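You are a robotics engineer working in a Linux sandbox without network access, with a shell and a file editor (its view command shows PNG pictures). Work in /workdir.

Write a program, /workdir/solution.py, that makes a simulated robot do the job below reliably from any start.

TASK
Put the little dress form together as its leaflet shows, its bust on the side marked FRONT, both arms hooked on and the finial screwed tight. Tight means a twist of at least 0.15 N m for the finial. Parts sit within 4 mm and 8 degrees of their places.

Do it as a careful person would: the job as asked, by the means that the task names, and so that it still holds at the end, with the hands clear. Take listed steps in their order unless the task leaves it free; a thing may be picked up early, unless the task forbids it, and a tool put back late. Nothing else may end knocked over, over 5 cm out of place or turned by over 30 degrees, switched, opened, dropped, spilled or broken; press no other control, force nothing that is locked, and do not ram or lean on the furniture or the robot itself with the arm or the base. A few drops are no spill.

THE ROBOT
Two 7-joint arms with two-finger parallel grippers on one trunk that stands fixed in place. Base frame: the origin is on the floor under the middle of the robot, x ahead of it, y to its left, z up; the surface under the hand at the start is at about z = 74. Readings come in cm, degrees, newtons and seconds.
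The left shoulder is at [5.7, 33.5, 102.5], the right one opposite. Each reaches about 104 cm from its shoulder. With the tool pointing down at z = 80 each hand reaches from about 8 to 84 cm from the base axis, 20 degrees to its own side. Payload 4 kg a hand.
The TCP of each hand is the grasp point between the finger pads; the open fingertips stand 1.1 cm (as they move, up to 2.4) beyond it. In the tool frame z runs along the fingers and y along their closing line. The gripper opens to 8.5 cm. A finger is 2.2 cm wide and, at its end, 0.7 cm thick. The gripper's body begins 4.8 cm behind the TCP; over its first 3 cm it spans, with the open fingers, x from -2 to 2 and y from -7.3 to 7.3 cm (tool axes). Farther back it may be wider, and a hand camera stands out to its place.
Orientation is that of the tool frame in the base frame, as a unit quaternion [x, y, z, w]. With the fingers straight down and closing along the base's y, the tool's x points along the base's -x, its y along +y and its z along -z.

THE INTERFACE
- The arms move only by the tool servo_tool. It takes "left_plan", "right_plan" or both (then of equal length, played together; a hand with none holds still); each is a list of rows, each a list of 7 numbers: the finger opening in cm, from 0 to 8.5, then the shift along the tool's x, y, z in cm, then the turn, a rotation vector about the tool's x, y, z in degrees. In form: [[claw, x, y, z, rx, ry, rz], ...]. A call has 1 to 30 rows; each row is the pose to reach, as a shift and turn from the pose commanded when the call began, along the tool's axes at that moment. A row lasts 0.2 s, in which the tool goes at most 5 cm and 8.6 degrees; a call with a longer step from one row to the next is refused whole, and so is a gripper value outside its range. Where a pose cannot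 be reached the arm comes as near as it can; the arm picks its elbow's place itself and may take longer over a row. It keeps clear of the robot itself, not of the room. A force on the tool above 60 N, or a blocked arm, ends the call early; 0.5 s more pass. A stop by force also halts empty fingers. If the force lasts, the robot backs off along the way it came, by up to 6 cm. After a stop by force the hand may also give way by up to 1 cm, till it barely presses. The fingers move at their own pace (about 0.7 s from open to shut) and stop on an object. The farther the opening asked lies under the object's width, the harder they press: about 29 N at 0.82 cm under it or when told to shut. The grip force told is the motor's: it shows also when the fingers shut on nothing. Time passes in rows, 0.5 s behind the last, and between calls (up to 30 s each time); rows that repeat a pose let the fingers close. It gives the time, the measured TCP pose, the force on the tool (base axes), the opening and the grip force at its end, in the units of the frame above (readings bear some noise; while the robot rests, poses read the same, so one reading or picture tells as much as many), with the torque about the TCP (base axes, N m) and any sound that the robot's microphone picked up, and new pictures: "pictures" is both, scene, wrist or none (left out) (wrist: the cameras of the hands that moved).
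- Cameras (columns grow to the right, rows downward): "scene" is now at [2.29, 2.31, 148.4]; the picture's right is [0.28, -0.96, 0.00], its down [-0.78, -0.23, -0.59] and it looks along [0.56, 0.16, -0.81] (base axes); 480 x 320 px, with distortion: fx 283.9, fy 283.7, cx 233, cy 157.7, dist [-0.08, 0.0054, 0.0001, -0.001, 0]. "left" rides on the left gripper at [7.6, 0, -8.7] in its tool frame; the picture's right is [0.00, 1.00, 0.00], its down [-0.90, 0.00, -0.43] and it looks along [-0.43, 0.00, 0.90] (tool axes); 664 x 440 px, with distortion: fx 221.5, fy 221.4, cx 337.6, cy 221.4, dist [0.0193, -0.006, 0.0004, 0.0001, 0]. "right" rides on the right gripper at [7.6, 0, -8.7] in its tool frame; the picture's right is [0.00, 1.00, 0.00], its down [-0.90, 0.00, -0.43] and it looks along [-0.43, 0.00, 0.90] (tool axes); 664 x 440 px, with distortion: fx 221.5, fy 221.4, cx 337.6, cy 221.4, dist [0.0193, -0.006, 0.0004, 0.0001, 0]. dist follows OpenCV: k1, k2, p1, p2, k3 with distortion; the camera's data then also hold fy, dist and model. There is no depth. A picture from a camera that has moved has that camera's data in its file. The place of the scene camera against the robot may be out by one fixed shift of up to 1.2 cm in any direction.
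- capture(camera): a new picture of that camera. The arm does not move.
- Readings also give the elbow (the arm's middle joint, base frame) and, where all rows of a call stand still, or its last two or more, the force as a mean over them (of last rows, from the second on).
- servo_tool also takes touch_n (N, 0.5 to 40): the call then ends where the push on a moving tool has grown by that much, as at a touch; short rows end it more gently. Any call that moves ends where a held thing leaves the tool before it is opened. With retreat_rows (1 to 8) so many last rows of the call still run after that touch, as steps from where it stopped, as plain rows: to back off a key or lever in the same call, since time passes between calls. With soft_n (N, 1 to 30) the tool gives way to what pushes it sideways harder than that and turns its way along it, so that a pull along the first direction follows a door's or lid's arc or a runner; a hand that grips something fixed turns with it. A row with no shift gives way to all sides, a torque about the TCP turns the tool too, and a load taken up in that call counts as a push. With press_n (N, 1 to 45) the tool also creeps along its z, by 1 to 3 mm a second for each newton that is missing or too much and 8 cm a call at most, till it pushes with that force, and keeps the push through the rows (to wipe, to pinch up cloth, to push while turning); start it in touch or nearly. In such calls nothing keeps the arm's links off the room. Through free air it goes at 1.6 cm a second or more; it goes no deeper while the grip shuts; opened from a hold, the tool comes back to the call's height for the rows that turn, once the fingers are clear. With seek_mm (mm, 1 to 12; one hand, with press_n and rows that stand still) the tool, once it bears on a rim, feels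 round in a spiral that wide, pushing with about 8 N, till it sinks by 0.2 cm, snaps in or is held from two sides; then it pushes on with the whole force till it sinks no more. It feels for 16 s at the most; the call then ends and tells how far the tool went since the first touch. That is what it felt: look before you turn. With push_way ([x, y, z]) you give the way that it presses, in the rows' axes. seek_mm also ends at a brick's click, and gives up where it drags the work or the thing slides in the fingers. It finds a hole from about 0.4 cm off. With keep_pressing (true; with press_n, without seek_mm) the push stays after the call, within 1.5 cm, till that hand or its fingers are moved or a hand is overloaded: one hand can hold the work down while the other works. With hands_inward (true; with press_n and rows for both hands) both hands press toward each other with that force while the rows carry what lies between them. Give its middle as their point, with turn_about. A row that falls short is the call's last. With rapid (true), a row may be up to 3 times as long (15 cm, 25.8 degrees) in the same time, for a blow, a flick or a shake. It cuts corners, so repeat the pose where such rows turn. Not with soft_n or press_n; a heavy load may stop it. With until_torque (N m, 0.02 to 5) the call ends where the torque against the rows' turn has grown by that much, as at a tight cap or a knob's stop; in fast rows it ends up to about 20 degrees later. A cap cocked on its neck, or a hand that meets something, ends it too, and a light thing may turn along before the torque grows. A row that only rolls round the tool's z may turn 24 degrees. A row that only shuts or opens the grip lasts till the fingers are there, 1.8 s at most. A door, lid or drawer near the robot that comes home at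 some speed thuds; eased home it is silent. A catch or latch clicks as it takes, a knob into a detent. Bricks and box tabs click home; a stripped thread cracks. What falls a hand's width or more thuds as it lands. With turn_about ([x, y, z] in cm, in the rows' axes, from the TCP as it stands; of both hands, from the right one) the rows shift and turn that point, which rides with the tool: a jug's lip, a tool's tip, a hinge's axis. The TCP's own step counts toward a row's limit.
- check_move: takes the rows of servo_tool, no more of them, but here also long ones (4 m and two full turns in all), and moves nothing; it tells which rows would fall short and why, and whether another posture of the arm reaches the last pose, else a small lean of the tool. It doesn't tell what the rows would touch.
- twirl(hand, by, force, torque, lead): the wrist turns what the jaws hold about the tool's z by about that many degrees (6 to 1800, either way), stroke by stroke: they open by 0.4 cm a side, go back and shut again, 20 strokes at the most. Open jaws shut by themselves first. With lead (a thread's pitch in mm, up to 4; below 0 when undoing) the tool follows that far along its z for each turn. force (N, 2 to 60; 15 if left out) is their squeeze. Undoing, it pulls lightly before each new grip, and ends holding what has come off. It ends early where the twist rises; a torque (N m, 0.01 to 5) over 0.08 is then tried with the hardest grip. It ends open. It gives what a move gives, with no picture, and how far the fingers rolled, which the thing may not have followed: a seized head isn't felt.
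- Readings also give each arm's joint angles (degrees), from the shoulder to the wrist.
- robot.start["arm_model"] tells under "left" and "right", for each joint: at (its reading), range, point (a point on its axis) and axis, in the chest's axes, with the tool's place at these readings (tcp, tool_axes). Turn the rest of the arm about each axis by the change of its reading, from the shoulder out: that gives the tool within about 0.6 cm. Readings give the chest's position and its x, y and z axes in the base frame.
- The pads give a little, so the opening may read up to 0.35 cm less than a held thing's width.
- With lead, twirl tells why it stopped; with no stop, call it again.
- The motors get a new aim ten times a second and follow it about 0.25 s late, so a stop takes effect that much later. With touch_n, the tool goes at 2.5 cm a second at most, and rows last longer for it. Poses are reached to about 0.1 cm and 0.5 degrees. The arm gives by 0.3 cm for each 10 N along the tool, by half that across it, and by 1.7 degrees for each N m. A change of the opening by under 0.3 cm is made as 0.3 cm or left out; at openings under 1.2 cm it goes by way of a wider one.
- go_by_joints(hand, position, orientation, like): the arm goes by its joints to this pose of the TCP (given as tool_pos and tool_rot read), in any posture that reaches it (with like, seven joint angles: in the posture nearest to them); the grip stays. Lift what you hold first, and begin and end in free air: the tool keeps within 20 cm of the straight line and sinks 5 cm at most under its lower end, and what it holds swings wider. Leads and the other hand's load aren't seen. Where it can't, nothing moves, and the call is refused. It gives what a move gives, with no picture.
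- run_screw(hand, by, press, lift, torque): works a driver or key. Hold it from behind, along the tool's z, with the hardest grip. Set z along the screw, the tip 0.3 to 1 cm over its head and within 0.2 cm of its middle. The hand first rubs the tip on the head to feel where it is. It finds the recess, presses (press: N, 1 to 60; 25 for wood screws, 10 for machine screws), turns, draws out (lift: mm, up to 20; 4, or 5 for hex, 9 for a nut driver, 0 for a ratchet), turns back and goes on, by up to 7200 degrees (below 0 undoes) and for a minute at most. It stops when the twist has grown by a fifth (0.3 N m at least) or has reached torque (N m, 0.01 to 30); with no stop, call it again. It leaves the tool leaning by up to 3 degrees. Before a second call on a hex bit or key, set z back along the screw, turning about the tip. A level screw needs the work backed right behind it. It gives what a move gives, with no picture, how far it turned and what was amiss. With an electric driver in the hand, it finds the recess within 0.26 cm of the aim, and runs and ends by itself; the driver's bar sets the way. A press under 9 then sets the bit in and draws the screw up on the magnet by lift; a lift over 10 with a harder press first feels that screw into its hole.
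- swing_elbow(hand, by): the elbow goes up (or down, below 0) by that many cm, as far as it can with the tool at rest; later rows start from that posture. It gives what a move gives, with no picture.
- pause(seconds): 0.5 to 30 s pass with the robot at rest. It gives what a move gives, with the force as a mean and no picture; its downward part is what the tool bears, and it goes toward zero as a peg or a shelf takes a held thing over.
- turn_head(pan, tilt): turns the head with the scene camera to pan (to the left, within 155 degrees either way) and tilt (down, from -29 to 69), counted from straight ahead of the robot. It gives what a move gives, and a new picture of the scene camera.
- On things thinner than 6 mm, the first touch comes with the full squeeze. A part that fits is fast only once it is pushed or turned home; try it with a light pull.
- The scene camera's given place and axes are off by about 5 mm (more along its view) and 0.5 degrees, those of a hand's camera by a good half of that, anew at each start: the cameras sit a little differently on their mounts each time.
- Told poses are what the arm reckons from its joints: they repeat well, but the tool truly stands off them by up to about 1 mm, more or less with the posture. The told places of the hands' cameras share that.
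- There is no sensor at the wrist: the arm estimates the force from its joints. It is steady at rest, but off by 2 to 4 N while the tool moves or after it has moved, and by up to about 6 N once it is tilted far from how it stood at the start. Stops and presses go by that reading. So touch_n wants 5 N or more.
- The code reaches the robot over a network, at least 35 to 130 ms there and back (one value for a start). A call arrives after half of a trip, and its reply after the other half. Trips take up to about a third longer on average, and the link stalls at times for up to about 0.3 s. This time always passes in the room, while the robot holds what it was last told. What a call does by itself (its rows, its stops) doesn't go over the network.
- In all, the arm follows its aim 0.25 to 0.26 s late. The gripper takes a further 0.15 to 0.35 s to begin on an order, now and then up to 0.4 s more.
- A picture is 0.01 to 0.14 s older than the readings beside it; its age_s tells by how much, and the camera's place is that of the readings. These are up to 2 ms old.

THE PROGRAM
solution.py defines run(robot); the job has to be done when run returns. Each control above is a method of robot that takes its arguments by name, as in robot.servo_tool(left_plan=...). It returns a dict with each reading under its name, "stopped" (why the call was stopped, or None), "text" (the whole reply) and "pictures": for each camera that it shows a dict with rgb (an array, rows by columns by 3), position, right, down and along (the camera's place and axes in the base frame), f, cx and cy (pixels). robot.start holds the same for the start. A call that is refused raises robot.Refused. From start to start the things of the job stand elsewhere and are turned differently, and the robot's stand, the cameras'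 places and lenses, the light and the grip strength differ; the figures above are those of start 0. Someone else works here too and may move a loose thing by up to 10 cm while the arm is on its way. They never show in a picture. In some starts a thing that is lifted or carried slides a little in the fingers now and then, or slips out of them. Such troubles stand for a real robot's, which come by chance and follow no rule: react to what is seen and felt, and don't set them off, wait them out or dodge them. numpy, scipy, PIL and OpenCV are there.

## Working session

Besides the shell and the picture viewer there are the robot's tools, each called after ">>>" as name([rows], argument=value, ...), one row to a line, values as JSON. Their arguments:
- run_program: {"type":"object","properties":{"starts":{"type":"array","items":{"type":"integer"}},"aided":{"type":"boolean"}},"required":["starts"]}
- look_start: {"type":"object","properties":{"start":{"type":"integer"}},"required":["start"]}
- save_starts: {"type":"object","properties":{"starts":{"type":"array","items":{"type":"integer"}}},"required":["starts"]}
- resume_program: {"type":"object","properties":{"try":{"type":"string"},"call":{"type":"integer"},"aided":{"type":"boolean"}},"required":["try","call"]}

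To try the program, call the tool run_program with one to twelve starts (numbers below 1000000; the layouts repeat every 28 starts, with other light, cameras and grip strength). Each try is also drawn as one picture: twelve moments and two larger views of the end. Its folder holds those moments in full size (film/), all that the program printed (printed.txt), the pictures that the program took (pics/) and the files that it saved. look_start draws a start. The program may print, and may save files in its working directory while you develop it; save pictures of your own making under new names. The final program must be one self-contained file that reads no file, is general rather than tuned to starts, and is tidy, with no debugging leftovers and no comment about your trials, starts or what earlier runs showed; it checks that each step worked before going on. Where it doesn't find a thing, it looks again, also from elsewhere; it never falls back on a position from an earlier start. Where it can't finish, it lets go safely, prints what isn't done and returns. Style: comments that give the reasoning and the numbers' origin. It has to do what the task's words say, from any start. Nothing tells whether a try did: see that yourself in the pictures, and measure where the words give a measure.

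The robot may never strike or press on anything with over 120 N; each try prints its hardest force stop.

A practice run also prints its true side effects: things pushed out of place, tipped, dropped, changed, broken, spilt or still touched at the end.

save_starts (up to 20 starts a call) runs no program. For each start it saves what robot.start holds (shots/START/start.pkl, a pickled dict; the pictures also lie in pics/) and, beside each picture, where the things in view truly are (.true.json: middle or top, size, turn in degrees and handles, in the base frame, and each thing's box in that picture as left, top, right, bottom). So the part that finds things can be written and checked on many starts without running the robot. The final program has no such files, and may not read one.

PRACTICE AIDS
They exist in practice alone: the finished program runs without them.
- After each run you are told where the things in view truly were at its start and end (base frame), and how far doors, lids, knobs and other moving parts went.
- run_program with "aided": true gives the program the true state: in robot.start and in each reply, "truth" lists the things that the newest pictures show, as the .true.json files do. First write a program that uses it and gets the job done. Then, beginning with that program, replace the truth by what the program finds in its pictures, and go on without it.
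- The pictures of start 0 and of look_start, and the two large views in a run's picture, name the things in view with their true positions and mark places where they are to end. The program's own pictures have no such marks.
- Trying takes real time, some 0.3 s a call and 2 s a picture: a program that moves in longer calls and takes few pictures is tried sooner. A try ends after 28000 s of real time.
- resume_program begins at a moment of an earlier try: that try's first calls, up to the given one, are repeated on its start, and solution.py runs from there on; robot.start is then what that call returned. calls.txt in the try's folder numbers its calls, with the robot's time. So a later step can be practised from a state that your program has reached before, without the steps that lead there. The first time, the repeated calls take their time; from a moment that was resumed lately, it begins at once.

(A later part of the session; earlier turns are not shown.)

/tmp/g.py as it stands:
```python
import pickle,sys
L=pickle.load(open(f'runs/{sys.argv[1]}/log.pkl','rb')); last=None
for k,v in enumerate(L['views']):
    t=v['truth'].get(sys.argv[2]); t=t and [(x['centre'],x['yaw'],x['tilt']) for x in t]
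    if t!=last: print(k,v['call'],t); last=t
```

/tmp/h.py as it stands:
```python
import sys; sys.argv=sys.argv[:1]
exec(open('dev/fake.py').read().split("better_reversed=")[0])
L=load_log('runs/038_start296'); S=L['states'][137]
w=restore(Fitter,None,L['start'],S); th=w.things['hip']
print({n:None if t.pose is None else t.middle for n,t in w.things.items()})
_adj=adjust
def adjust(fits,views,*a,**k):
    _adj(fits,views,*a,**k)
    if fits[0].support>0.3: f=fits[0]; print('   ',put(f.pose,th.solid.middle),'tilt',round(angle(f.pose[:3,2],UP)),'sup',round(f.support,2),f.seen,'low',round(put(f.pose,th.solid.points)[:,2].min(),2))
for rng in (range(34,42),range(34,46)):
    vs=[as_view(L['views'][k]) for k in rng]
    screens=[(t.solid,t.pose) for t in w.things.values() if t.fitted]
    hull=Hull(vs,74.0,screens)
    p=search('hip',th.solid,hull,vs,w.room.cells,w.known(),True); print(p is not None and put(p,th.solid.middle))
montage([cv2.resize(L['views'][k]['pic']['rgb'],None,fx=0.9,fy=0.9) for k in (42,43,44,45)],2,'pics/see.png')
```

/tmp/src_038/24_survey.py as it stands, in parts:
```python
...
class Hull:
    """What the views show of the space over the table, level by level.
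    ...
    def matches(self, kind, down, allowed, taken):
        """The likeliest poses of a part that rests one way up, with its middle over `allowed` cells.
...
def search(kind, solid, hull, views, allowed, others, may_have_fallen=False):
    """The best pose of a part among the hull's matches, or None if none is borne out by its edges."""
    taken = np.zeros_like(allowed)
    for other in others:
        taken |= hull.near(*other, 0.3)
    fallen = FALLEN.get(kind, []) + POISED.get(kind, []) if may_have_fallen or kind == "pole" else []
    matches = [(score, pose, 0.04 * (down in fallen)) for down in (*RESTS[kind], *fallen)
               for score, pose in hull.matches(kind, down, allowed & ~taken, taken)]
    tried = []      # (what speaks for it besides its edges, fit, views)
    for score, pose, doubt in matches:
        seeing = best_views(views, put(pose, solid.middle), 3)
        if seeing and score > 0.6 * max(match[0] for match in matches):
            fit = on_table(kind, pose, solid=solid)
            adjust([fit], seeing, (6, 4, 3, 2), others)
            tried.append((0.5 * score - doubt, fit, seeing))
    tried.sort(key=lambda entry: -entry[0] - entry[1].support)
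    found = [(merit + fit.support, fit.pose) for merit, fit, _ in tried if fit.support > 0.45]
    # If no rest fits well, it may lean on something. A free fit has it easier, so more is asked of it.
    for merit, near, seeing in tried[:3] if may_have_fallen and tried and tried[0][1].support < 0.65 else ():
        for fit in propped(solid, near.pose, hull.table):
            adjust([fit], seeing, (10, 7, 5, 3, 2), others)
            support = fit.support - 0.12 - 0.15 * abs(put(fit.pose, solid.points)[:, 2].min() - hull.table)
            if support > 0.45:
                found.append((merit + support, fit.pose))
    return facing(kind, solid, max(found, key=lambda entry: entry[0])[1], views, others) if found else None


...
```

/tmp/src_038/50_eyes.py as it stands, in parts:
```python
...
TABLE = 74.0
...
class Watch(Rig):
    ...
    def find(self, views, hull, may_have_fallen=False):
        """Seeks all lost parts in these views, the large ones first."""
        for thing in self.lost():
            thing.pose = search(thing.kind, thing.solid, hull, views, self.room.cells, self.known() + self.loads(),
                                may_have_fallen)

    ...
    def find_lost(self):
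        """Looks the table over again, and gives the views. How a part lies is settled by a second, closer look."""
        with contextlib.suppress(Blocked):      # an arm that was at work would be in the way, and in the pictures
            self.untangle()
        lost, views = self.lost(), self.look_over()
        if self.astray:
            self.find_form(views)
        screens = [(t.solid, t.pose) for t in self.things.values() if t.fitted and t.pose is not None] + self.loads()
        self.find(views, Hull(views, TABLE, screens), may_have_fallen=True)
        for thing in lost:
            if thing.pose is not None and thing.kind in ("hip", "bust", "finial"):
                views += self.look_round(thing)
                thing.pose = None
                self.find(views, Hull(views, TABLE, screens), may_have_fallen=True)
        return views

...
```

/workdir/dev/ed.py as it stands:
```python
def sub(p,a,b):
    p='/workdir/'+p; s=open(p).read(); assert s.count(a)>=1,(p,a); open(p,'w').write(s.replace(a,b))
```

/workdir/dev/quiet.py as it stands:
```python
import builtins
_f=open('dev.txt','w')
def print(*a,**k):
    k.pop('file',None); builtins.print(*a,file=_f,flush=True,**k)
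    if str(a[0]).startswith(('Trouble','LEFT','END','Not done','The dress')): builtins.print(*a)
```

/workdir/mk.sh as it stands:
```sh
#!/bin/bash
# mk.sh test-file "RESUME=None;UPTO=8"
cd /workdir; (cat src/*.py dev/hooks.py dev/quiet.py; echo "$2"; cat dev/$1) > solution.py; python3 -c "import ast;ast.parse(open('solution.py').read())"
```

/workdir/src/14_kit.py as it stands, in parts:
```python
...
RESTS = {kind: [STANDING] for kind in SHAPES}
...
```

View /workdir/pics/see.png

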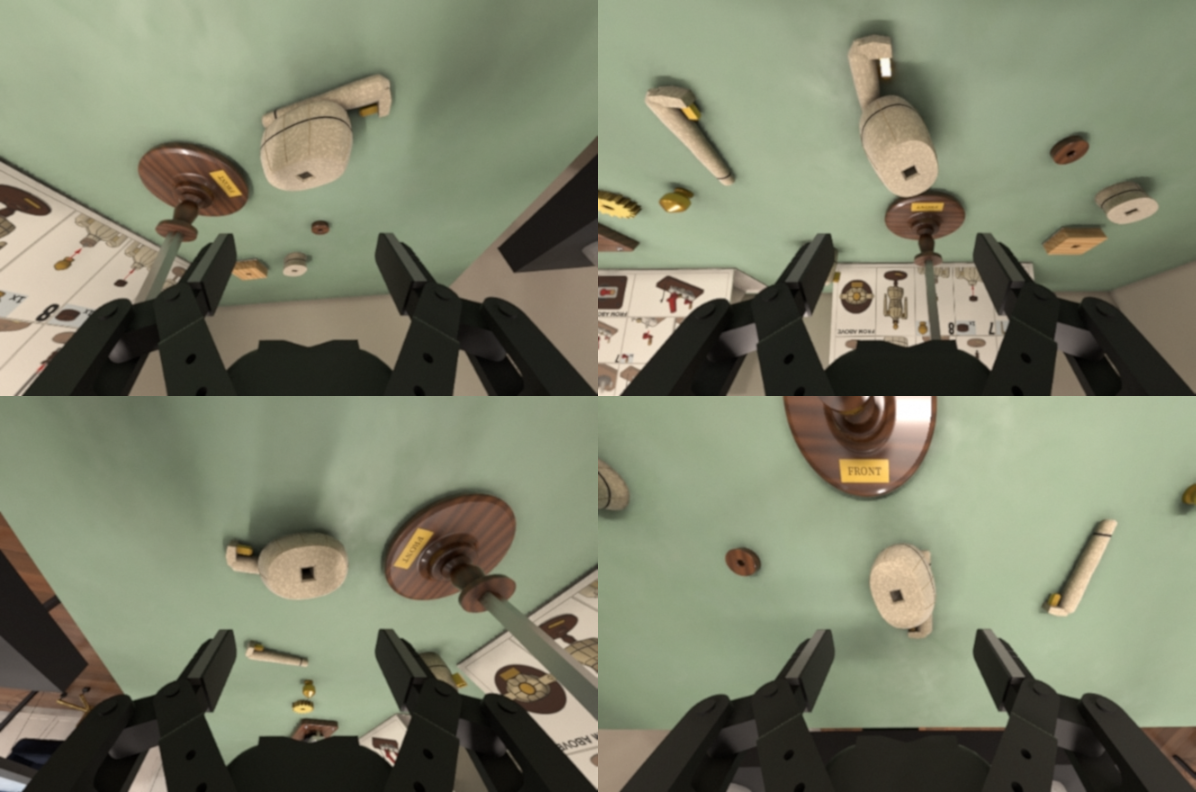

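```bash
cd /workdir; python3 - <<'P'
exec(open('dev/ed.py').read())
sub('src/24_survey.py','''    matches = [(score, pose, 0.04 * (down in fallen)) for down in (*RESTS[kind], *fallen)
               for score, pose in hull.matches(kind, down, allowed & ~taken, taken)]
    tried = []      # (what speaks for it besides its edges, fit, views)
    for score, pose, doubt in matches:
''','''    matches = [(score, pose, down) for down in (*RESTS[kind], *fallen)
               for score, pose in hull.matches(kind, down, allowed & ~taken, taken)]
    tried = []      # (what speaks for it besides its edges, fit, views, which way up)
    for score, pose, down in matches:
''')
sub('src/24_survey.py','''            tried.append((0.5 * score - doubt, fit, seeing))
    tried.sort(key=lambda entry: -entry[0] - entry[1].support)
    found = [(merit + fit.support, fit.pose) for merit, fit, _ in tried if fit.support > 0.45]
    # If no rest fits well, it may lean on something. A free fit has it easier, so more is asked of it.
    for merit, near, seeing in tried[:3] if may_have_fallen and tried and tried[0][1].support < 0.65 else ():
''','''            tried.append((0.5 * score - 0.04 * (down in fallen), fit, seeing, down))
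    tried.sort(key=lambda entry: -entry[0] - entry[1].support)
    found = [(merit + fit.support, fit.pose) for merit, fit, *_ in tried if fit.support > 0.45]
    # If no rest fits well, it may lean on something. A free fit has it easier, so more is asked of it.
    starts = [entry for k, entry in enumerate(tried) if k < 2 or all(entry[3] != better[3] for better in tried[:k])]
    for merit, near, seeing, _ in starts[:5] if may_have_fallen and tried and tried[0][1].support < 0.65 else ():
''')
sub('src/50_eyes.py','''                thing.pose = None
                self.find(views, Hull(views, TABLE, screens), may_have_fallen=True)
''','''                first, thing.pose = thing.pose, None
                self.find(views, Hull(views, TABLE, screens), may_have_fallen=True)
                thing.pose = first if thing.pose is None else thing.pose
''')
P
sed -i 's/if fits\[0\].support>0.3:/if fits[0].support>0.6:/' /tmp/h.py; time python3 /tmp/h.py
```

```text
{'foot': array([68.44, -0.01, 75.32]), 'bust': array([ 79.48, -18.69,  77.92]), 'hip': None, 'waist': array([64.18, 24.77, 75.34]), 'pole': array([68.49, -0.03, 86.37]), 'arm 1': array([52.22, -4.79, 74.75]), 'arm 2': array([ 55.66, -21.77,  74.7 ]), 'finial': array([ 63.01, -30.25,  75.39]), 'cap': array([56.58, 13.35, 74.47])}
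    [54.77 -3.18 77.17] tilt 17 sup 0.83 269 low 74.06
    [54.77 -3.18 77.17] tilt 17 sup 0.83 267 low 74.03
    [54.78 -3.18 77.17] tilt 18 sup 0.83 269 low 74.01
    [54.78 -3.18 77.18] tilt 18 sup 0.81 267 low 73.98
    [54.77 -3.19 77.17] tilt 17 sup 0.82 272 low 74.03
    [54.76 -3.19 77.18] tilt 17 sup 0.8 272 low 74.06
    [54.77 -3.19 77.17] tilt 17 sup 0.81 271 low 74.06
    [54.77 -3.19 77.17] tilt 17 sup 0.82 269 low 74.07
[54.78 -3.18 77.17]
    [54.94 -3.54 76.04] tilt 162 sup 0.6 332 low 72.96
    [54.95 -3.53 76.02] tilt 161 sup 0.62 331 low 72.9
    [54.94 -3.54 76.04] tilt 162 sup 0.6 332 low 72.96
    [54.95 -3.53 76.02] tilt 161 sup 0.62 331 low 72.9
    [54.77 -3.32 77.19] tilt 17 sup 0.82 393 low 74.06
    [54.77 -3.32 77.2 ] tilt 17 sup 0.82 393 low 74.05
    [54.77 -3.32 77.2 ] tilt 17 sup 0.83 393 low 74.04
    [54.77 -3.32 77.2 ] tilt 18 sup 0.83 393 low 74.04
    [54.77 -3.32 77.2 ] tilt 17 sup 0.83 393 low 74.05
    [54.77 -3.32 77.2 ] tilt 17 sup 0.81 396 low 74.06
    [54.77 -3.32 77.2 ] tilt 17 sup 0.82 395 low 74.06
[54.77 -3.32 77.2 ]
real	1m27.488s
user	1m24.090s
sys	0m3.311s
```

```bash
cd /workdir; awk 'length>120{print FILENAME": "FNR}' src/*.py; (timeout 570 python3 dev/mc3.py "range(0,8)" "[('hip',(0,0,1)),('cap',(0,0,-1))]" 7 25 > /tmp/o1 2>&1 &
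timeout 570 python3 dev/mc3.py "range(0,10)" "[('bust',(-1,0,0.17)),('arm 2',(1,-0.115,-0.034))]" 7 10 > /tmp/o2 2>&1 & wait); cat /tmp/o1 /tmp/o2
```

```text
hip (0, 0, 1) 0 of 8 puts [1, 1, 1, 2, 1, 1, 1, 1] 42s
cap (0, 0, -1) 0 of 8 puts [0, 0, 0, 0, 0, 0, 0, 0] 16s
bust (-1, 0, 0.17) 0 of 10 puts [1, 1, 1, 1, 1, 1, 0, 1, 1, 1] 63s
   arm 2 9 [ 73.9 -15.7  74.8] z head -149 foot [ 68.5 -10. ] Trouble: no way is found to take the arm 2.
arm 2 (1, -0.115, -0.034) 1 of 10 puts [1, 0, 0, 1, 1, 0, 1, 1, 0, 0] 67s
```

```bash
cd /workdir; ./mk.sh t_drop.py "RESUME=None;UPTO=8;NDROP=4"; cp -r src /tmp/src_039
```

```text
(no output)
```

>>> run_program(starts=[292,296,298,299,300,301,302,303,304,305,306,307], aided=true)

```text
start 292: the program ran to its end; ended at 2514 s after 990 calls; force stops 0; side effects: none; picture: runs/039_start292/film.png
truly, at the start (base frame, cm): square pole middle [43.4, 15.4, 75.3], turned -52.0 degrees; hip section middle [76.0, 12.6, 76.3], turned -81.0 degrees; waist section middle [74.6, -0.9, 75.3], turned -77.0 degrees; bust section middle [47.8, -1.1, 78.0], turned 110.0 degrees; padded arm middle [51.0, -12.4, 74.7], turned -66.0 degrees; padded arm middle [66.1, -15.5, 74.7], turned -84.0 degrees; neck cap middle [60.9, 13.8, 74.5], turned -131.0 degrees; finial middle [65.0, -28.1, 75.4], turned 154.0 degrees; dress form foot middle [63.5, 0.0, 75.3], turned -90.0 degrees; broken gear middle [59.5, -40.5, 74.6], turned -90.0 degrees; pole holder middle [69.5, 25.0, 75.1], turned -90.0 degrees; dress form leaflet middle [92.4, 0.0, 87.3], turned -90.0 degrees
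truly, at the end (base frame, cm): hip section middle [63.6, 0.0, 83.3], turned -93.0 degrees; waist section middle [63.6, -0.1, 86.9], turned -92.0 degrees; bust section middle [63.3, 0.0, 92.2], turned -93.0 degrees; padded arm middle [63.3, -4.7, 89.5], turned -93.0 degrees; padded arm middle [63.8, 4.6, 89.5], turned 87.0 degrees; neck cap middle [63.6, -0.1, 96.7], turned -168.0 degrees; finial middle [63.5, 0.0, 98.6], turned 140.0 degrees; broken gear middle [59.5, -40.5, 74.6], turned -90.0 degrees; crank middle [66.5, -54.1, 81.7], turned -90.0 degrees; pole holder middle [69.5, 25.0, 75.1], turned -90.0 degrees
Trouble: the pole has slipped out of the right hand.
Trouble: the pole has slipped out of the right hand.
Trouble: no longer seen in place: bust, arm 1.
Trouble: no longer seen in place: pole.
Trouble: no longer seen in place: arm 1.
Trouble: the bust has slipped out of the left hand.
Trouble: the bust has slipped out of the left hand.
Trouble: the bust has slipped out of the left hand.
Trouble: the arm 1 has slipped out of the left hand.
LEFT []
END t 2513.9 cpu 921.950564066

start 296: the program ran to its end; ended at 2365 s after 962 calls; force stops 0; side effects: none; picture: runs/039_start296/film.png
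truly, at the start (base frame, cm): square pole middle [71.1, 9.2, 75.3], turned -77.0 degrees; hip section middle [52.2, 3.7, 76.3], turned 148.0 degrees; waist section middle [64.2, 24.7, 75.3], turned -125.0 degrees; bust section middle [79.4, -18.7, 78.0], turned 66.0 degrees; padded arm middle [52.2, -4.8, 74.7], turned -84.0 degrees; padded arm middle [55.6, -21.8, 74.7], turned -97.0 degrees; neck cap middle [56.6, 13.3, 74.5], turned 175.0 degrees; finial middle [63.0, -30.3, 75.4], turned -161.0 degrees; pole holder middle [74.5, 25.0, 75.1], turned -90.0 degrees; dress form foot middle [68.5, 0.0, 75.3], turned -90.0 degrees
truly, at the end (base frame, cm): hip section middle [68.6, 0.0, 83.3], turned 89.0 degrees; waist section middle [68.5, -0.1, 86.9], turned 90.0 degrees; bust section middle [68.3, -0.1, 92.2], turned -90.0 degrees; padded arm middle [68.6, 4.7, 89.5], turned 86.0 degrees; padded arm middle [68.5, -4.7, 89.5], turned -90.0 degrees; neck cap middle [68.5, -0.1, 96.7], turned 103.0 degrees; broken gear middle [64.3, -40.5, 74.6], turned -91.0 degrees
Trouble: the hip has slipped out of the right hand.
Trouble: no longer seen in place: arm 2.
Trouble: the hip has shifted in the fingers.
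Trouble: the waist has slipped out of the left hand.
Trouble: no longer seen in place: arm 2.
Trouble: the arm 1 has slipped out of the right hand.
Trouble: the finial has slipped out of the right hand.
Trouble: no way is found to take the finial.
Trouble: the finial is not found.
Trouble: the finial is not found.
Trouble: no longer seen in place: finial.
Trouble: no way is found to take the finial.
Trouble: the finial is not found.
Trouble: the finial is not found.
Trouble: no longer seen in place: finial.
Trouble: the finial is not found.
LEFT ['finial']
END t 2365.4 cpu 832.553567114

start 298: the program ran to its end; ended at 2438 s after 994 calls; force stops 0; side effects: none; picture: runs/039_start298/film.png
truly, at the start (base frame, cm): square pole middle [74.5, 24.7, 75.3], turned 65.0 degrees; hip section middle [77.0, 1.3, 76.3], turned -95.0 degrees; waist section middle [49.7, 11.2, 75.3], turned 101.0 degrees; bust section middle [72.6, -19.9, 78.0], turned 81.0 degrees; padded arm middle [50.6, -14.8, 74.7], turned -104.0 degrees; padded arm middle [58.7, -22.6, 74.7], turned -110.0 degrees; neck cap middle [68.1, 5.5, 74.5], turned 161.0 degrees; finial middle [65.6, -28.8, 75.4], turned 83.0 degrees; dress form foot middle [63.5, -5.0, 75.3], turned -90.0 degrees; pole holder middle [69.5, 20.0, 75.1], turned -90.0 degrees; broken gear middle [59.5, -45.5, 74.6], turned -90.0 degrees; dress form leaflet middle [91.9, -6.8, 87.3], turned -90.0 degrees
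truly, at the end (base frame, cm): square pole middle [63.5, -5.0, 86.4], turned -4.0 degrees; hip section middle [63.5, -5.0, 83.3], turned -94.0 degrees; waist section middle [63.6, -5.1, 86.9], turned 86.0 degrees; bust section middle [63.3, -5.0, 92.2], turned -94.0 degrees; padded arm middle [63.2, -9.7, 89.5], turned -94.0 degrees; padded arm middle [63.9, -0.4, 89.5], turned 86.0 degrees; neck cap middle [63.6, -5.0, 96.7], turned -159.0 degrees; finial middle [63.5, -5.0, 98.6], turned 70.0 degrees; broken gear middle [59.5, -45.5, 74.6], turned -90.0 degrees
Trouble: the pole has slipped out of the left hand.
Trouble: no longer seen in place: waist.
Trouble: the fingers shut to 1.3 cm at the pole.
Trouble: no longer seen in place: cap.
Trouble: no longer seen in place: pole.
Trouble: the hip has slipped out of the right hand.
Trouble: no longer seen in place: hip, arm 2.
Trouble: the bust has slipped out of the right hand.
Trouble: no longer seen in place: bust.
Trouble: the arm 1 has slipped out of the left hand.
LEFT []
END t 2437.8 cpu 844.2876173139999

start 299: the program ran to its end; ended at 2040 s after 879 calls; force stops 0; side effects: none; picture: runs/039_start299/film.png
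truly, at the start (base frame, cm): square pole middle [74.6, -6.1, 75.3], turned 162.0 degrees; hip section middle [66.7, 35.5, 76.3], turned -103.0 degrees; waist section middle [75.7, 12.6, 75.3], turned 43.0 degrees; bust section middle [73.2, -27.4, 78.0], turned 118.0 degrees; padded arm middle [58.2, -11.9, 74.7], turned -64.0 degrees; padded arm middle [60.4, -24.1, 74.7], turned -80.0 degrees; neck cap middle [44.9, 1.8, 74.5], turned -107.0 degrees; finial middle [64.0, -29.9, 75.4], turned -172.0 degrees; dress form foot middle [63.5, 0.0, 75.3], turned -90.0 degrees; broken gear middle [59.5, -40.5, 74.6], turned -90.0 degrees; pole holder middle [69.5, 25.0, 75.1], turned -90.0 degrees; crank middle [66.5, -54.2, 81.7], turned -90.0 degrees
truly, at the end (base frame, cm): hip section middle [63.5, 0.0, 83.3], turned 89.0 degrees; waist section middle [63.5, 0.0, 86.9], turned -93.0 degrees; bust section middle [63.3, -0.1, 92.2], turned -93.0 degrees; padded arm middle [63.3, -4.7, 89.5], turned -93.0 degrees; padded arm middle [63.8, 4.6, 89.5], turned 87.0 degrees; neck cap middle [63.5, -0.1, 96.7], turned -62.0 degrees; finial middle [63.5, 0.0, 98.6], turned 3.0 degrees; broken gear middle [59.5, -40.5, 74.6], turned -90.0 degrees; crank middle [66.5, -54.2, 81.7], turned -90.0 degrees; pole holder middle [69.5, 25.0, 75.1], turned -90.0 degrees
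Trouble: the pole has slipped out of the right hand.
Trouble: the arm 1 has slipped out of the right hand.
Trouble: the arm 2 has slipped out of the right hand.
Trouble: the finial has slipped out of the right hand.
Trouble: no longer seen in place: finial.
Trouble: the fingers met something on the way down at the finial.
LEFT []
END t 2039.8 cpu 515.51986927

start 300: the program ran to its end; ended at 1737 s after 744 calls; force stops 0; side effects: none; picture: runs/039_start300/film.png
truly, at the start (base frame, cm): square pole middle [78.1, -1.3, 75.3], turned 25.0 degrees; hip section middle [50.5, -11.6, 76.3], turned 79.0 degrees; waist section middle [63.6, 0.0, 75.3], turned 1.0 degrees; bust section middle [70.5, -21.1, 78.0], turned 8.0 degrees; padded arm middle [49.9, -19.9, 74.7], turned -91.0 degrees; padded arm middle [58.3, -26.6, 74.7], turned -75.0 degrees; neck cap middle [53.0, 9.3, 74.5], turned 88.0 degrees; finial middle [63.6, -37.8, 75.4], turned -170.0 degrees; dress form foot middle [63.5, -10.0, 75.3], turned -90.0 degrees; broken gear middle [59.5, -50.5, 74.6], turned -90.0 degrees; pole holder middle [69.5, 15.0, 75.1], turned -90.0 degrees
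truly, at the end (base frame, cm): square pole middle [63.5, -10.0, 86.4], turned 87.0 degrees; hip section middle [63.5, -10.0, 83.3], turned 88.0 degrees; waist section middle [63.5, -10.0, 86.9], turned 87.0 degrees; bust section middle [63.3, -9.9, 92.2], turned -93.0 degrees; padded arm middle [63.3, -14.6, 89.5], turned -93.0 degrees; padded arm middle [63.8, -5.3, 89.5], turned 87.0 degrees; neck cap middle [63.5, -10.0, 96.7], turned -136.0 degrees; finial middle [63.5, -10.0, 98.6], turned 111.0 degrees; broken gear middle [59.5, -50.5, 74.6], turned -90.0 degrees
Trouble: the pole has slipped out of the left hand.
Trouble: no longer seen in place: cap.
Trouble: the arm 2 has slipped out of the left hand.
Trouble: the cap has slipped out of the right hand.
Trouble: the finial has slipped out of the right hand.
LEFT []
END t 1736.7 cpu 346.109553918

start 301: the program ran to its end; ended at 1720 s after 716 calls; force stops 0; side effects: none; picture: runs/039_start301/film.png
truly, at the start (base frame, cm): square pole middle [65.2, 26.5, 75.3], turned -112.0 degrees; hip section middle [76.7, -24.2, 76.3], turned -121.0 degrees; waist section middle [52.8, -1.4, 75.3], turned -131.0 degrees; bust section middle [78.8, -37.8, 78.0], turned -10.0 degrees; padded arm middle [52.2, -16.8, 74.7], turned -64.0 degrees; padded arm middle [58.2, -31.8, 74.7], turned -91.0 degrees; neck cap middle [76.9, 3.4, 74.5], turned -4.0 degrees; finial middle [60.7, -40.9, 75.4], turned 62.0 degrees; pole holder middle [74.5, 15.0, 75.1], turned -90.0 degrees; dress form foot middle [68.5, -10.0, 75.3], turned -90.0 degrees
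truly, at the end (base frame, cm): square pole middle [68.5, -10.0, 86.4], turned 87.0 degrees; hip section middle [68.5, -10.0, 83.3], turned -93.0 degrees; waist section middle [68.5, -10.0, 86.9], turned -93.0 degrees; bust section middle [68.3, -10.0, 92.2], turned -93.0 degrees; padded arm middle [68.8, -5.4, 89.5], turned 87.0 degrees; padded arm middle [68.3, -14.6, 89.5], turned -93.0 degrees; neck cap middle [68.5, -10.0, 96.7], turned -4.0 degrees; finial middle [68.5, -10.0, 98.6], turned 38.0 degrees; broken gear middle [64.5, -50.5, 74.6], turned -90.0 degrees
Trouble: the pole has shifted in the fingers.
Trouble: the bust has slipped out of the right hand.
Trouble: the bust has slipped out of the right hand.
Trouble: the arm 1 has slipped out of the right hand.
Trouble: the finial has slipped out of the right hand.
LEFT []
END t 1720.2 cpu 490.867998695

start 302: the program ran to its end; ended at 2060 s after 875 calls; force stops 0; side effects: none; picture: runs/039_start302/film.png
truly, at the start (base frame, cm): square pole middle [51.7, 5.0, 75.3], turned 107.0 degrees; hip section middle [71.4, 3.6, 76.3], turned -144.0 degrees; waist section middle [55.8, 21.5, 75.3], turned -106.0 degrees; bust section middle [71.9, -26.8, 78.0], turned -169.0 degrees; padded arm middle [58.2, -22.6, 74.7], turned -113.0 degrees; padded arm middle [55.9, -30.8, 74.7], turned -74.0 degrees; neck cap middle [73.5, -12.9, 74.5], turned -150.0 degrees; finial middle [53.6, -37.6, 75.4], turned -160.0 degrees; broken gear middle [59.5, -50.5, 74.6], turned -90.0 degrees; pole holder middle [69.5, 15.0, 75.1], turned -90.0 degrees; dress form foot middle [63.5, -10.0, 75.3], turned -90.0 degrees; crank middle [66.5, -64.2, 81.7], turned -90.0 degrees; drive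 gear middle [66.5, -65.5, 78.3], turned -90.0 degrees; bridge plate middle [66.5, -69.1, 77.6], turned -90.0 degrees; thumb nut middle [66.5, -70.3, 78.7], turned -90.0 degrees; winding cone middle [66.5, -74.3, 84.4], turned -90.0 degrees
truly, at the end (base frame, cm): square pole middle [63.4, -10.0, 86.4], turned -95.0 degrees; hip section middle [63.4, -10.0, 83.3], turned 85.0 degrees; waist section middle [63.4, -10.0, 86.9], turned 84.0 degrees; bust section middle [63.2, -9.9, 92.2], turned -96.0 degrees; padded arm middle [62.9, -14.6, 89.5], turned -96.0 degrees; padded arm middle [63.9, -5.3, 89.5], turned 84.0 degrees; neck cap middle [63.4, -10.0, 96.7], turned 142.0 degrees; finial middle [63.4, -10.0, 98.6], turned 145.0 degrees; broken gear middle [59.5, -50.5, 74.6], turned -90.0 degrees
Trouble: the pole has slipped out of the left hand.
Trouble: no longer seen in place: pole.
Trouble: the hip has slipped out of the right hand.
Trouble: no longer seen in place: waist.
Trouble: the waist has slipped out of the left hand.
Trouble: the bust has slipped out of the right hand.
Trouble: the arm 2 has slipped out of the left hand.
Trouble: the cap has slipped out of the right hand.
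LEFT []
END t 2059.5 cpu 631.00583733

start 303: the program ran to its end; ended at 1869 s after 786 calls; force stops 0; side effects: none; picture: runs/039_start303/film.png
truly, at the start (base frame, cm): square pole middle [53.4, 6.8, 75.3], turned -4.0 degrees; hip section middle [54.4, 32.2, 76.3], turned 28.0 degrees; waist section middle [75.7, 11.4, 75.3], turned 19.0 degrees; bust section middle [81.5, -26.2, 78.0], turned 146.0 degrees; padded arm middle [53.4, -9.2, 74.7], turned -80.0 degrees; padded arm middle [60.2, -16.6, 74.7], turned -110.0 degrees; neck cap middle [66.5, 18.1, 74.5], turned -86.0 degrees; finial middle [69.9, -29.3, 75.4], turned -110.0 degrees; broken gear middle [64.5, -40.5, 74.6], turned -90.0 degrees; dress form foot middle [68.5, 0.0, 75.3], turned -90.0 degrees; pole holder middle [74.5, 25.0, 75.1], turned -90.0 degrees; crank middle [71.5, -54.1, 81.7], turned -90.0 degrees
truly, at the end (base frame, cm): square pole middle [68.5, 0.0, 86.4], turned 177.0 degrees; hip section middle [68.5, 0.1, 83.3], turned 88.0 degrees; waist section middle [68.5, 0.0, 86.9], turned -93.0 degrees; bust section middle [68.3, 0.0, 92.2], turned -95.0 degrees; padded arm middle [68.1, -4.6, 89.5], turned -95.0 degrees; padded arm middle [68.9, 4.6, 89.5], turned 85.0 degrees; neck cap middle [68.6, 0.1, 96.7], turned -148.0 degrees; finial middle [68.5, 0.0, 98.6], turned -109.0 degrees; broken gear middle [64.5, -40.5, 74.6], turned -90.0 degrees
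Trouble: the pole has slipped out of the right hand.
Trouble: the pole has slipped out of the right hand.
Trouble: no longer seen in place: hip.
Trouble: the hip has slipped out of the right hand.
Trouble: the waist has slipped out of the left hand.
Trouble: the arm 1 has slipped out of the left hand.
LEFT []
END t 1869.2 cpu 535.335445274

start 304: the program ran to its end; ended at 2073 s after 857 calls; force stops 0; side effects: none; picture: runs/039_start304/film.png
truly, at the start (base frame, cm): square pole middle [50.1, 12.0, 75.3], turned -110.0 degrees; hip section middle [43.2, -3.3, 76.3], turned 176.0 degrees; waist section middle [46.5, -11.6, 75.3], turned 105.0 degrees; bust section middle [70.1, -23.6, 78.0], turned -61.0 degrees; padded arm middle [52.1, -20.9, 74.7], turned -75.0 degrees; padded arm middle [56.6, -32.3, 74.7], turned -121.0 degrees; neck cap middle [64.5, 7.0, 74.5], turned -40.0 degrees; finial middle [74.5, -36.7, 75.4], turned -69.0 degrees; pole holder middle [69.5, 15.0, 75.1], turned -90.0 degrees; dress form foot middle [63.5, -10.0, 75.3], turned -90.0 degrees
truly, at the end (base frame, cm): square pole middle [63.5, -10.0, 86.4], turned 177.0 degrees; hip section middle [63.5, -10.0, 83.3], turned 87.0 degrees; waist section middle [63.5, -10.0, 86.9], turned 88.0 degrees; bust section middle [63.3, -10.0, 92.2], turned -93.0 degrees; padded arm middle [63.8, -5.4, 89.5], turned 87.0 degrees; padded arm middle [63.3, -14.6, 89.5], turned -93.0 degrees; neck cap middle [63.5, -10.0, 96.7], turned 87.0 degrees; finial middle [63.5, -10.0, 98.6], turned -57.0 degrees; broken gear middle [59.5, -50.5, 74.6], turned -90.0 degrees
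Trouble: no longer seen in place: hip.
Trouble: the hip has slipped out of the left hand.
Trouble: the bust has slipped out of the right hand.
Trouble: the cap has slipped out of the right hand.
Trouble: the finial has slipped out of the right hand.
LEFT []
END t 2073.0 cpu 504.236915659

start 305: the program ran to its end; ended at 1594 s after 666 calls; force stops 0; side effects: none; picture: runs/039_start305/film.png
truly, at the start (base frame, cm): square pole middle [60.7, 12.6, 75.3], turned -156.0 degrees; hip section middle [47.4, -5.1, 76.3], turned 37.0 degrees; waist section middle [76.9, -0.3, 75.3], turned -105.0 degrees; bust section middle [70.3, -17.9, 78.0], turned 9.0 degrees; padded arm middle [58.6, -18.1, 74.7], turned -70.0 degrees; padded arm middle [53.7, -27.2, 74.7], turned -117.0 degrees; neck cap middle [73.2, 11.6, 74.5], turned -103.0 degrees; finial middle [67.6, -31.1, 75.4], turned 145.0 degrees; dress form foot middle [63.5, -5.0, 75.3], turned -90.0 degrees; pole holder middle [69.5, 20.0, 75.1], turned -90.0 degrees; broken gear middle [59.5, -45.5, 74.6], turned -90.0 degrees
truly, at the end (base frame, cm): square pole middle [63.5, -5.0, 86.4], turned -3.0 degrees; hip section middle [63.5, -5.0, 83.3], turned -93.0 degrees; waist section middle [63.5, -5.0, 86.9], turned -94.0 degrees; bust section middle [63.3, -5.0, 92.2], turned -94.0 degrees; padded arm middle [63.9, -0.4, 89.5], turned 86.0 degrees; padded arm middle [63.3, -9.6, 89.5], turned -94.0 degrees; neck cap middle [63.6, -5.0, 96.7], turned -93.0 degrees; finial middle [63.5, -5.0, 98.6], turned 145.0 degrees; broken gear middle [59.5, -45.5, 74.6], turned -90.0 degrees
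Trouble: the hip has slipped out of the left hand.
Trouble: the bust has slipped out of the right hand.
Trouble: no longer seen in place: arm 1.
LEFT []
END t 1594.2 cpu 400.615668939

start 306: the program ran to its end; ended at 1514 s after 659 calls; force stops 0; side effects: none; picture: runs/039_start306/film.png
truly, at the start (base frame, cm): square pole middle [68.2, 2.2, 75.3], turned -136.0 degrees; hip section middle [47.8, 1.5, 76.3], turned -158.0 degrees; waist section middle [73.6, 6.1, 75.3], turned -84.0 degrees; bust section middle [70.7, -45.3, 78.0], turned -42.0 degrees; padded arm middle [46.6, -14.4, 74.7], turned -95.0 degrees; padded arm middle [58.1, -25.0, 74.7], turned -114.0 degrees; neck cap middle [54.0, 14.5, 74.5], turned -163.0 degrees; finial middle [73.4, -33.3, 75.4], turned 159.0 degrees; dress form foot middle [63.5, -10.0, 75.3], turned -90.0 degrees; pole holder middle [69.5, 15.0, 75.1], turned -90.0 degrees; broken gear middle [59.5, -50.5, 74.6], turned -90.0 degrees
truly, at the end (base frame, cm): square pole middle [63.5, -10.0, 86.4], turned -3.0 degrees; hip section middle [63.5, -10.0, 83.3], turned 87.0 degrees; waist section middle [63.5, -10.0, 86.9], turned -93.0 degrees; bust section middle [63.3, -10.0, 92.2], turned -93.0 degrees; padded arm middle [63.3, -14.6, 89.5], turned -93.0 degrees; padded arm middle [63.7, -5.4, 89.5], turned 87.0 degrees; neck cap middle [63.5, -10.0, 96.7], turned 103.0 degrees; finial middle [63.5, -10.0, 98.6], turned 91.0 degrees; broken gear middle [59.5, -50.5, 74.6], turned -90.0 degrees
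Trouble: the arm 2 has slipped out of the right hand.
Trouble: the cap has slipped out of the right hand.
Trouble: the finial has slipped out of the right hand.
LEFT []
END t 1513.8 cpu 296.399474253

start 307: the program ran to its end; ended at 2760 s after 1202 calls; force stops 0; side effects: none; picture: runs/039_start307/film.png
truly, at the start (base frame, cm): square pole middle [74.7, 25.5, 75.3], turned -115.0 degrees; hip section middle [54.8, -12.9, 76.3], turned -178.0 degrees; waist section middle [61.4, 6.8, 75.3], turned -159.0 degrees; bust section middle [77.3, -23.1, 78.0], turned 52.0 degrees; padded arm middle [62.6, -21.9, 74.7], turned -86.0 degrees; padded arm middle [55.9, -30.1, 74.7], turned -113.0 degrees; neck cap middle [69.3, 4.1, 74.5], turned -21.0 degrees; finial middle [69.0, -39.9, 75.4], turned -142.0 degrees; dress form foot middle [68.5, -10.0, 75.3], turned -90.0 degrees; pole holder middle [74.5, 15.0, 75.1], turned -90.0 degrees; broken gear middle [64.5, -50.5, 74.6], turned -90.0 degrees
truly, at the end (base frame, cm): square pole middle [68.5, -10.0, 86.4], turned 87.0 degrees; hip section middle [68.5, -10.0, 83.3], turned 86.0 degrees; waist section middle [68.5, -10.0, 86.9], turned 87.0 degrees; bust section middle [68.2, -10.0, 92.2], turned -93.0 degrees; padded arm middle [68.2, -14.6, 89.5], turned -93.0 degrees; padded arm middle [68.8, -5.4, 89.5], turned 87.0 degrees; neck cap middle [68.4, -10.0, 96.7], turned -19.0 degrees; finial middle [68.5, -10.0, 98.6], turned -153.0 degrees; broken gear middle [64.5, -50.5, 74.6], turned -90.0 degrees
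Trouble: the pole has slipped out of the left hand.
Trouble: the fingers shut to 1.4 cm at the pole.
Trouble: no longer seen in place: pole.
Trouble: the fingers shut to 1.4 cm at the pole.
Trouble: no longer seen in place: pole.
Trouble: the fingers shut to 1.4 cm at the pole.
Trouble: no longer seen in place: pole.
Trouble: the fingers shut to 1.4 cm at the pole.
Trouble: no longer seen in place: pole.
Trouble: the fingers shut to 1.4 cm at the pole.
Trouble: the fingers shut to 1.4 cm at the pole.
Trouble: no longer seen in place: waist.
Trouble: no longer seen in place: pole.
Trouble: the waist has slipped out of the right hand.
Trouble: no longer seen in place: arm 2.
Trouble: no longer seen in place: arm 2.
Trouble: no longer seen in place: waist.
Trouble: the arm 1 has slipped out of the left hand.
Trouble: the cap has slipped out of the right hand.
LEFT []
END t 2760.5 cpu 819.2082599649999
```

```bash
cd /workdir; grep -n -v "go_to\|park" runs/039_start307/dev.txt | awk '/DROP pole/{f=1} f' | grep -v "sup 0.00/0" | cut -c1-210 | head -64; grep -n -v "go_to\|park" runs/039_start298/dev.txt | awk '/DROP pole/{f=1} f' | grep -v "sup 0.00/0" | cut -c1-210 | head -34
```

```text
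30:   DROP pole from [64.71  4.62 90.02]
31:  [46] TEXT heard: thud
32:Trouble: the pole has slipped out of the left hand.
33:== state 49: pole
34:[49 t=119 cpu=111] find_lost
48:   FOUND pole [64.84  7.59 75.41] tilt 94.0 yaw -5.1 | err [-0.06 -0.01  0.01] true yaw -178.0 tilt 94 [0.71 0.71 0.07]
49:[80 t=168 cpu=183] pick pole left G(w1.0230843706736599 c0.0 False)
52:  [85|v20] recheck pole: sup 0.70/251 ch [ 0.02 -0.02  0.   -0.    0.47  0.07] [64.87  7.6  75.41] tilt 94.5 yaw -5.5 | err [-0.03  0.    0.01] true yaw -178.0 tilt 94
53:Trouble: the fingers shut to 1.4 cm at the pole.
54:== state 91: pole
55:[91 t=217 cpu=184] pick pole left G(w1.0 c2.0 True)
57:  [96|v21] recheck pole: sup 0.45/191 ch [ 0.07  0.18 -0.   -0.01  0.24  1.63] [64.69  7.68 75.41] tilt 94.7 yaw -89.3 | err [-0.11  0.08  0.01] true yaw -176.0 tilt 94
58:Trouble: no longer seen in place: pole.
59:== state 96: pole
60:[96 t=225 cpu=184] find_lost
73:   FOUND pole [64.79  7.6  75.39] tilt 94.2 yaw -4.4 | err [-0.01  0.   -0.01] true yaw -176.0 tilt 94 [0.71 0.71 0.07]
74:[124 t=273 cpu=256] pick pole left G(w0.9926525777159028 c0.0 False)
77:  [129|v29] recheck pole: sup 0.83/205 ch [-0.02  0.    0.01  0.   -0.11 -0.09] [64.78  7.58 75.4 ] tilt 94.0 yaw -4.4 | err [-0.02 -0.02 -0.  ] true yaw -176.0 tilt 94
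78:Trouble: the fingers shut to 1.4 cm at the pole.
79:== state 135: pole
80:[135 t=324 cpu=258] pick pole left G(w1.0 c2.0 True)
82:  [141|v30] recheck pole: sup 0.45/192 ch [ 0.08  0.08 -0.   -0.01  0.34  0.95] [64.7   7.66 75.4 ] tilt 94.4 yaw -89.3 | err [-0.1  -0.04 -0.  ] true yaw -176.0 tilt 94
83:Trouble: no longer seen in place: pole.
84:== state 141: pole
85:[141 t=342 cpu=258] find_lost
99:   FOUND pole [64.82  7.64 75.42] tilt 94.4 yaw -4.5 | err [ 0.02 -0.06  0.02] true yaw -176.0 tilt 94 [0.71 0.7  0.08]
100:[172 t=391 cpu=325] pick pole left G(w0.9911438875991274 c0.0 False)
103:  [177|v39] recheck pole: sup 0.83/206 ch [-0.02  0.02  0.    0.   -0.38 -0.04] [64.8   7.61 75.42] tilt 94.0 yaw -4.2 | err [ 0.   -0.09  0.02] true yaw -176.0 tilt 94
104:Trouble: the fingers shut to 1.4 cm at the pole.
105:== state 183: pole
106:[183 t=442 cpu=326] pick pole left G(w1.0 c3.2 True)
108:  [188|v40] recheck hip: sup 0.43/18 ch [-0.    0.02 -0.   -0.   -0.   -0.01] [ 54.76 -12.87  76.37] tilt 0.0 yaw 92.0 | err [-0.04  0.03  0.07] true yaw -178.0 tilt 0
109:  [188|v40] recheck pole: sup 0.40/254 ch [ 0.06  0.08  0.   -0.01  0.39  0.84] [64.72  7.68 75.42] tilt 94.4 yaw -89.5 | err [-0.18 -0.02  0.02] true yaw -176.0 tilt 94
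110:Trouble: no longer seen in place: pole.
111:== state 188: pole
112:[188 t=458 cpu=326] find_lost
126:   FOUND pole [64.81  7.65 75.35] tilt 94.3 yaw -4.6 | err [-0.09 -0.05 -0.05] true yaw -176.0 tilt 94 [0.7  0.71 0.08]
127:[220 t=509 cpu=386] pick pole left G(w0.9951219334871821 c0.0 False)
130:  [225|v49] recheck pole: sup 0.90/252 ch [-0.03 -0.06  0.01 -0.    0.31  0.04] [64.88  7.62 75.36] tilt 94.6 yaw -4.9 | err [-0.02 -0.08 -0.04] true yaw -176.0 tilt 94
131:Trouble: the fingers shut to 1.4 cm at the pole.
132:== state 231: pole
133:[231 t=557 cpu=389] pick pole left G(w1.0 c2.7 False)
135:  [236|v50] recheck pole: sup 0.33/192 ch [ 0.06  0.13 -0.   -0.01 -0.16  0.47] [64.74  7.68 75.36] tilt 94.5 yaw -89.6 | err [-0.16 -0.02 -0.04] true yaw -176.0 tilt 94
136:Trouble: no longer seen in place: pole.
137:== state 236: pole
138:[236 t=572 cpu=390] find_lost
152:   FOUND pole [64.86  7.63 75.43] tilt 94.1 yaw -4.2 | err [-0.04 -0.07  0.03] true yaw -176.0 tilt 94 [0.71 0.71 0.07]
153:[269 t=629 cpu=445] pick pole left G(w0.9894091370176854 c0.0 False)
156:  [274|v59] recheck pole: sup 0.89/254 ch [ 0.01 -0.04  0.   -0.    0.49  0.05] [64.9   7.64 75.43] tilt 94.6 yaw -4.6 | err [-0.   -0.06  0.03] true yaw -176.0 tilt 94
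157:Trouble: the fingers shut to 1.4 cm at the pole.
158:== state 280: pole
159:[280 t=678 cpu=446] pick pole left G(w1.0 c2.0 True)
161:  [285|v60] recheck pole: sup 0.45/192 ch [ 0.11  0.11 -0.   -0.01  0.02  0.77] [64.78  7.74 75.43] tilt 94.6 yaw -89.2 | err [-0.12  0.04  0.03] true yaw -176.0 tilt 94
162:Trouble: the fingers shut to 1.4 cm at the pole.
163:== state 291: pole
164:[291 t=698 cpu=447] pick pole left G(w1.2086783122887739 c0.0 False)
167:  [297|v61] recheck pole: sup 0.81/206 ch [-0.05 -0.04  0.01  0.   -0.22 -0.12] [64.83  7.69 75.43] tilt 94.4 yaw -175.1 | err [0.03 0.09 0.03] true yaw -175.0 tilt 94
168:  [303|v62] in hand pole: sup 0.89/161 ch [ 0.06 -0.09 -0.17 -0.44  0.63  0.04] [64.67  7.58 81.18] tilt 93.6 yaw -176.5 | err [-0.03 -0.02  0.18] true yaw -176.0 tilt 94
169:== state 303: pole
170:[303 t=727 cpu=452] put_down left <[ 41.  -11.2  76.3] head 75 tilt 86 cam down>
173:  [310|v63] recheck waist: sup 0.11/196 ch [-0.05  0.04 -0.01 -0.   -0.   -0.1 ] [61.36  6.82 75.32] tilt 0.0 yaw 111.1 | err [0.56 0.02 0.02] true yaw -158.0 tilt 0
174:  [310|v63] recheck pole: sup 0.85/218 ch [ 0.07 -0.06  0.    0.   -0.37 -0.71] [43.88 -0.07 75.42] tilt 94.0 yaw 168.3 | err [-0.02  0.03  0.02] true yaw 168.0 tilt 94
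175:Trouble: no longer seen in place: waist.
176:== state 310: pole
31:   DROP pole from [64.75 22.81 89.25]
32:  [44] TEXT heard: thud
33:Trouble: the pole has slipped out of the left hand.
34:== state 47: pole
35:[47 t=118 cpu=113] find_lost
49:   FOUND pole [57.35  8.98 75.31] tilt 94.6 yaw 144.6 | err [ 0.05  0.18 -0.29] true yaw -129.0 tilt 92 [ 1.   -0.    0.08]
50:[80 t=178 cpu=190] pick pole right G(w1.0 c1.2 True)
53:  [86|v20] recheck waist: sup 0.07/87 ch [-0.   -0.01  0.    0.   -0.    0.01] [49.68 11.16 75.39] tilt 0.0 yaw 11.2 | err [0.88 0.76 0.09] true yaw 111.0 tilt 0
54:  [86|v20] recheck pole: sup 0.71/197 ch [ 0.06  0.1  -0.01 -0.01 -0.   -0.42] [57.46  9.03 75.3 ] tilt 94.6 yaw 144.3 | err [ 0.16  0.23 -0.3 ] true yaw -129.0 tilt 92
56:Trouble: no longer seen in place: waist.
57:== state 86: pole
58:[86 t=218 cpu=190] find_lost
72:   FOUND waist [48.79 10.38 75.31] tilt 0.0 yaw 20.6 | err [-0.01 -0.02  0.01] true yaw 111.0 tilt 0 [ 0. -0. -1.]
73:[119 t=274 cpu=212] pick pole right G(w1.0 c1.2 True)
76:  [125|v29] recheck pole: sup 0.63/222 ch [ 0.01 -0.01 -0.01 -0.    0.02 -0.03] [57.46  9.03 75.29] tilt 94.6 yaw 144.3 | err [ 0.16  0.23 -0.31] true yaw -129.0 tilt 92
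78:Trouble: the fingers shut to 1.3 cm at the pole.
79:== state 131: pole
80:[131 t=315 cpu=216] pick pole left G(w1.2 c5.0 False)
84:  [139|v30] recheck pole: sup 0.65/214 ch [ 0.03  0.03 -0.    0.02 -0.92  0.66] [57.5   9.03 75.29] tilt 93.7 yaw 59.0 | err [ 0.1   0.03 -0.31] true yaw -129.0 tilt 92
86:  [139|v30] recheck cap: sup 0.00/33 ch [ 0. -0.  0.  0.  0.  0.] [68.07  5.49 74.55] tilt 0.0 yaw 0.0 | err [0.87 2.19 0.05] true yaw -171.0 tilt 0
87:Trouble: no longer seen in place: cap.
88:== state 139: pole
89:[139 t=336 cpu=217] find_lost
103:   FOUND cap [67.14  3.22 74.52] tilt 0.0 yaw -0.0 | err [-0.06 -0.08  0.02] true yaw -171.0 tilt 0 [ 0.  0. -1.]
104:[170 t=388 cpu=230] pick pole left G(w1.2 c5.0 False)
107:  [175|v39] recheck pole: sup 0.63/214 ch [-0.01 -0.01  0.    0.02 -0.09 -0.03] [57.49  9.03 75.29] tilt 93.6 yaw 58.9 | err [ 0.09  0.03 -0.31] true yaw -129.0 tilt 92
109:  [181|v40] in hand pole: sup 0.58/220 ch [-0.5   0.01 -0.1  -0.04 -4.42  0.19] [57.33  8.82 81.72] tilt 89.6 yaw 52.9 | err [-0.07 -0.18  0.32] true yaw -129.0 tilt 92
110:== state 181: pole
111:[181 t=419 cpu=237] put_down left <[62.2 31.  76.1] head -165 tilt 86 cam down>
113:  [190|v41] recheck pole: sup 0.18/215 ch [ 0.2  -0.19 -0.   -0.    0.15 -0.75] [50.76 28.11 75.4 ] tilt 93.7 yaw -72.1 | err [-0.04 -0.59  0.1 ] true yaw 18.0 tilt 95
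114:Trouble: no longer seen in place: pole.
115:== state 190: pole
116:[190 t=448 cpu=238] find_lost
130:   FOUND pole [50.76 28.63 75.36] tilt 95.0 yaw 18.3 | err [-0.04 -0.07  0.06] true yaw 18.0 tilt 95 [1.   0.   0.09]
```

```bash
cd /workdir; grep -n -v "go_to\|park" runs/039_start296/dev.txt | awk '/DROP finial/{f=1} f' | grep -v "sup 0.00/0\|on form" | cut -c1-210 | head -50; python3 /tmp/g.py 039_start296 finial
```

```text
358:   DROP finial from [ 71.43 -23.09  91.02]
359:  [599] TEXT heard: thud
360:Trouble: the finial has slipped out of the right hand.
361:== state 602: finial
362:[602 t=1398 cpu=466] find_lost
381:   FOUND finial [ 63.52 -40.95  75.36] tilt 64.7 yaw 21.8 | err [-3.68 10.15 -1.64] true yaw -151.0 tilt 0 [ 0.49 -0.76 -0.43]
382:Trouble: no way is found to take the finial.
383:== state 652: finial
384:[652 t=1526 cpu=536] find_lost
398:   FOUND finial LOST 
403:Trouble: the finial is not found.
404:== state 682: finial
405:[682 t=1606 cpu=564] find_lost
419:   FOUND finial LOST 
424:Trouble: the finial is not found.
425:== state 713: finial
426:[713 t=1679 cpu=587] find_lost
445:   FOUND finial [ 64.46 -38.52  75.32] tilt 112.5 yaw 77.4 | err [-2.74 12.58 -1.68] true yaw -151.0 tilt 0 [0.92 0.   0.38]
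446:[760 t=1806 cpu=644] pick finial right G(w2.7573612937174383 c1.3 False)
448:  [765|v173] recheck finial: sup 0.18/47 ch [ 0.05 -0.07  0.    0.   -0.22  0.07] [ 64.38 -38.56  75.32] tilt 112.3 yaw 77.5 | err [-2.82 12.54 -1.68] true yaw -151.0 tilt 0
449:Trouble: no longer seen in place: finial.
450:== state 765: finial
451:[765 t=1845 cpu=644] find_lost
470:   FOUND finial [ 63.5  -40.94  75.37] tilt 64.9 yaw 22.0 | err [-3.7  10.16 -1.63] true yaw -151.0 tilt 0 [ 0.49 -0.76 -0.42]
471:Trouble: no way is found to take the finial.
472:== state 815: finial
473:[815 t=1967 cpu=702] find_lost
487:   FOUND finial LOST 
492:Trouble: the finial is not found.
493:== state 845: finial
494:[845 t=2044 cpu=727] find_lost
508:   FOUND finial LOST 
513:Trouble: the finial is not found.
514:== state 875: finial
515:[875 t=2115 cpu=754] find_lost
534:   FOUND finial [ 64.47 -38.78  75.25] tilt 80.6 yaw -1.5 | err [-2.73 12.32 -1.75] true yaw -151.0 tilt 0 [ 0.99  0.   -0.16]
535:[923 t=2244 cpu=804] pick finial right G(w3.0500285597386436 c0.0 False)
537:  [928|v214] recheck finial: sup 0.15/50 ch [ 0.29 -0.07 -0.   -0.    0.31  0.1 ] [ 64.75 -38.86  75.25] tilt 80.9 yaw -1.4 | err [-2.45 12.24 -1.75] true yaw -151.0 tilt 0
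538:Trouble: no longer seen in place: finial.
539:== state 928: finial
540:[928 t=2278 cpu=804] find_lost
554:   FOUND finial LOST 
559:Trouble: the finial is not found.
560:LEFT ['finial']
564:END t 2365.4 cpu 832.553567114
565:== end state 962
0 0 [([63.0, -30.3, 75.4], -161.0, 0)]
132 596 [([63.0, -30.3, 80.4], -162.0, 0)]
133 609 [([67.2, -51.1, 77.0], -151.0, 0)]
```

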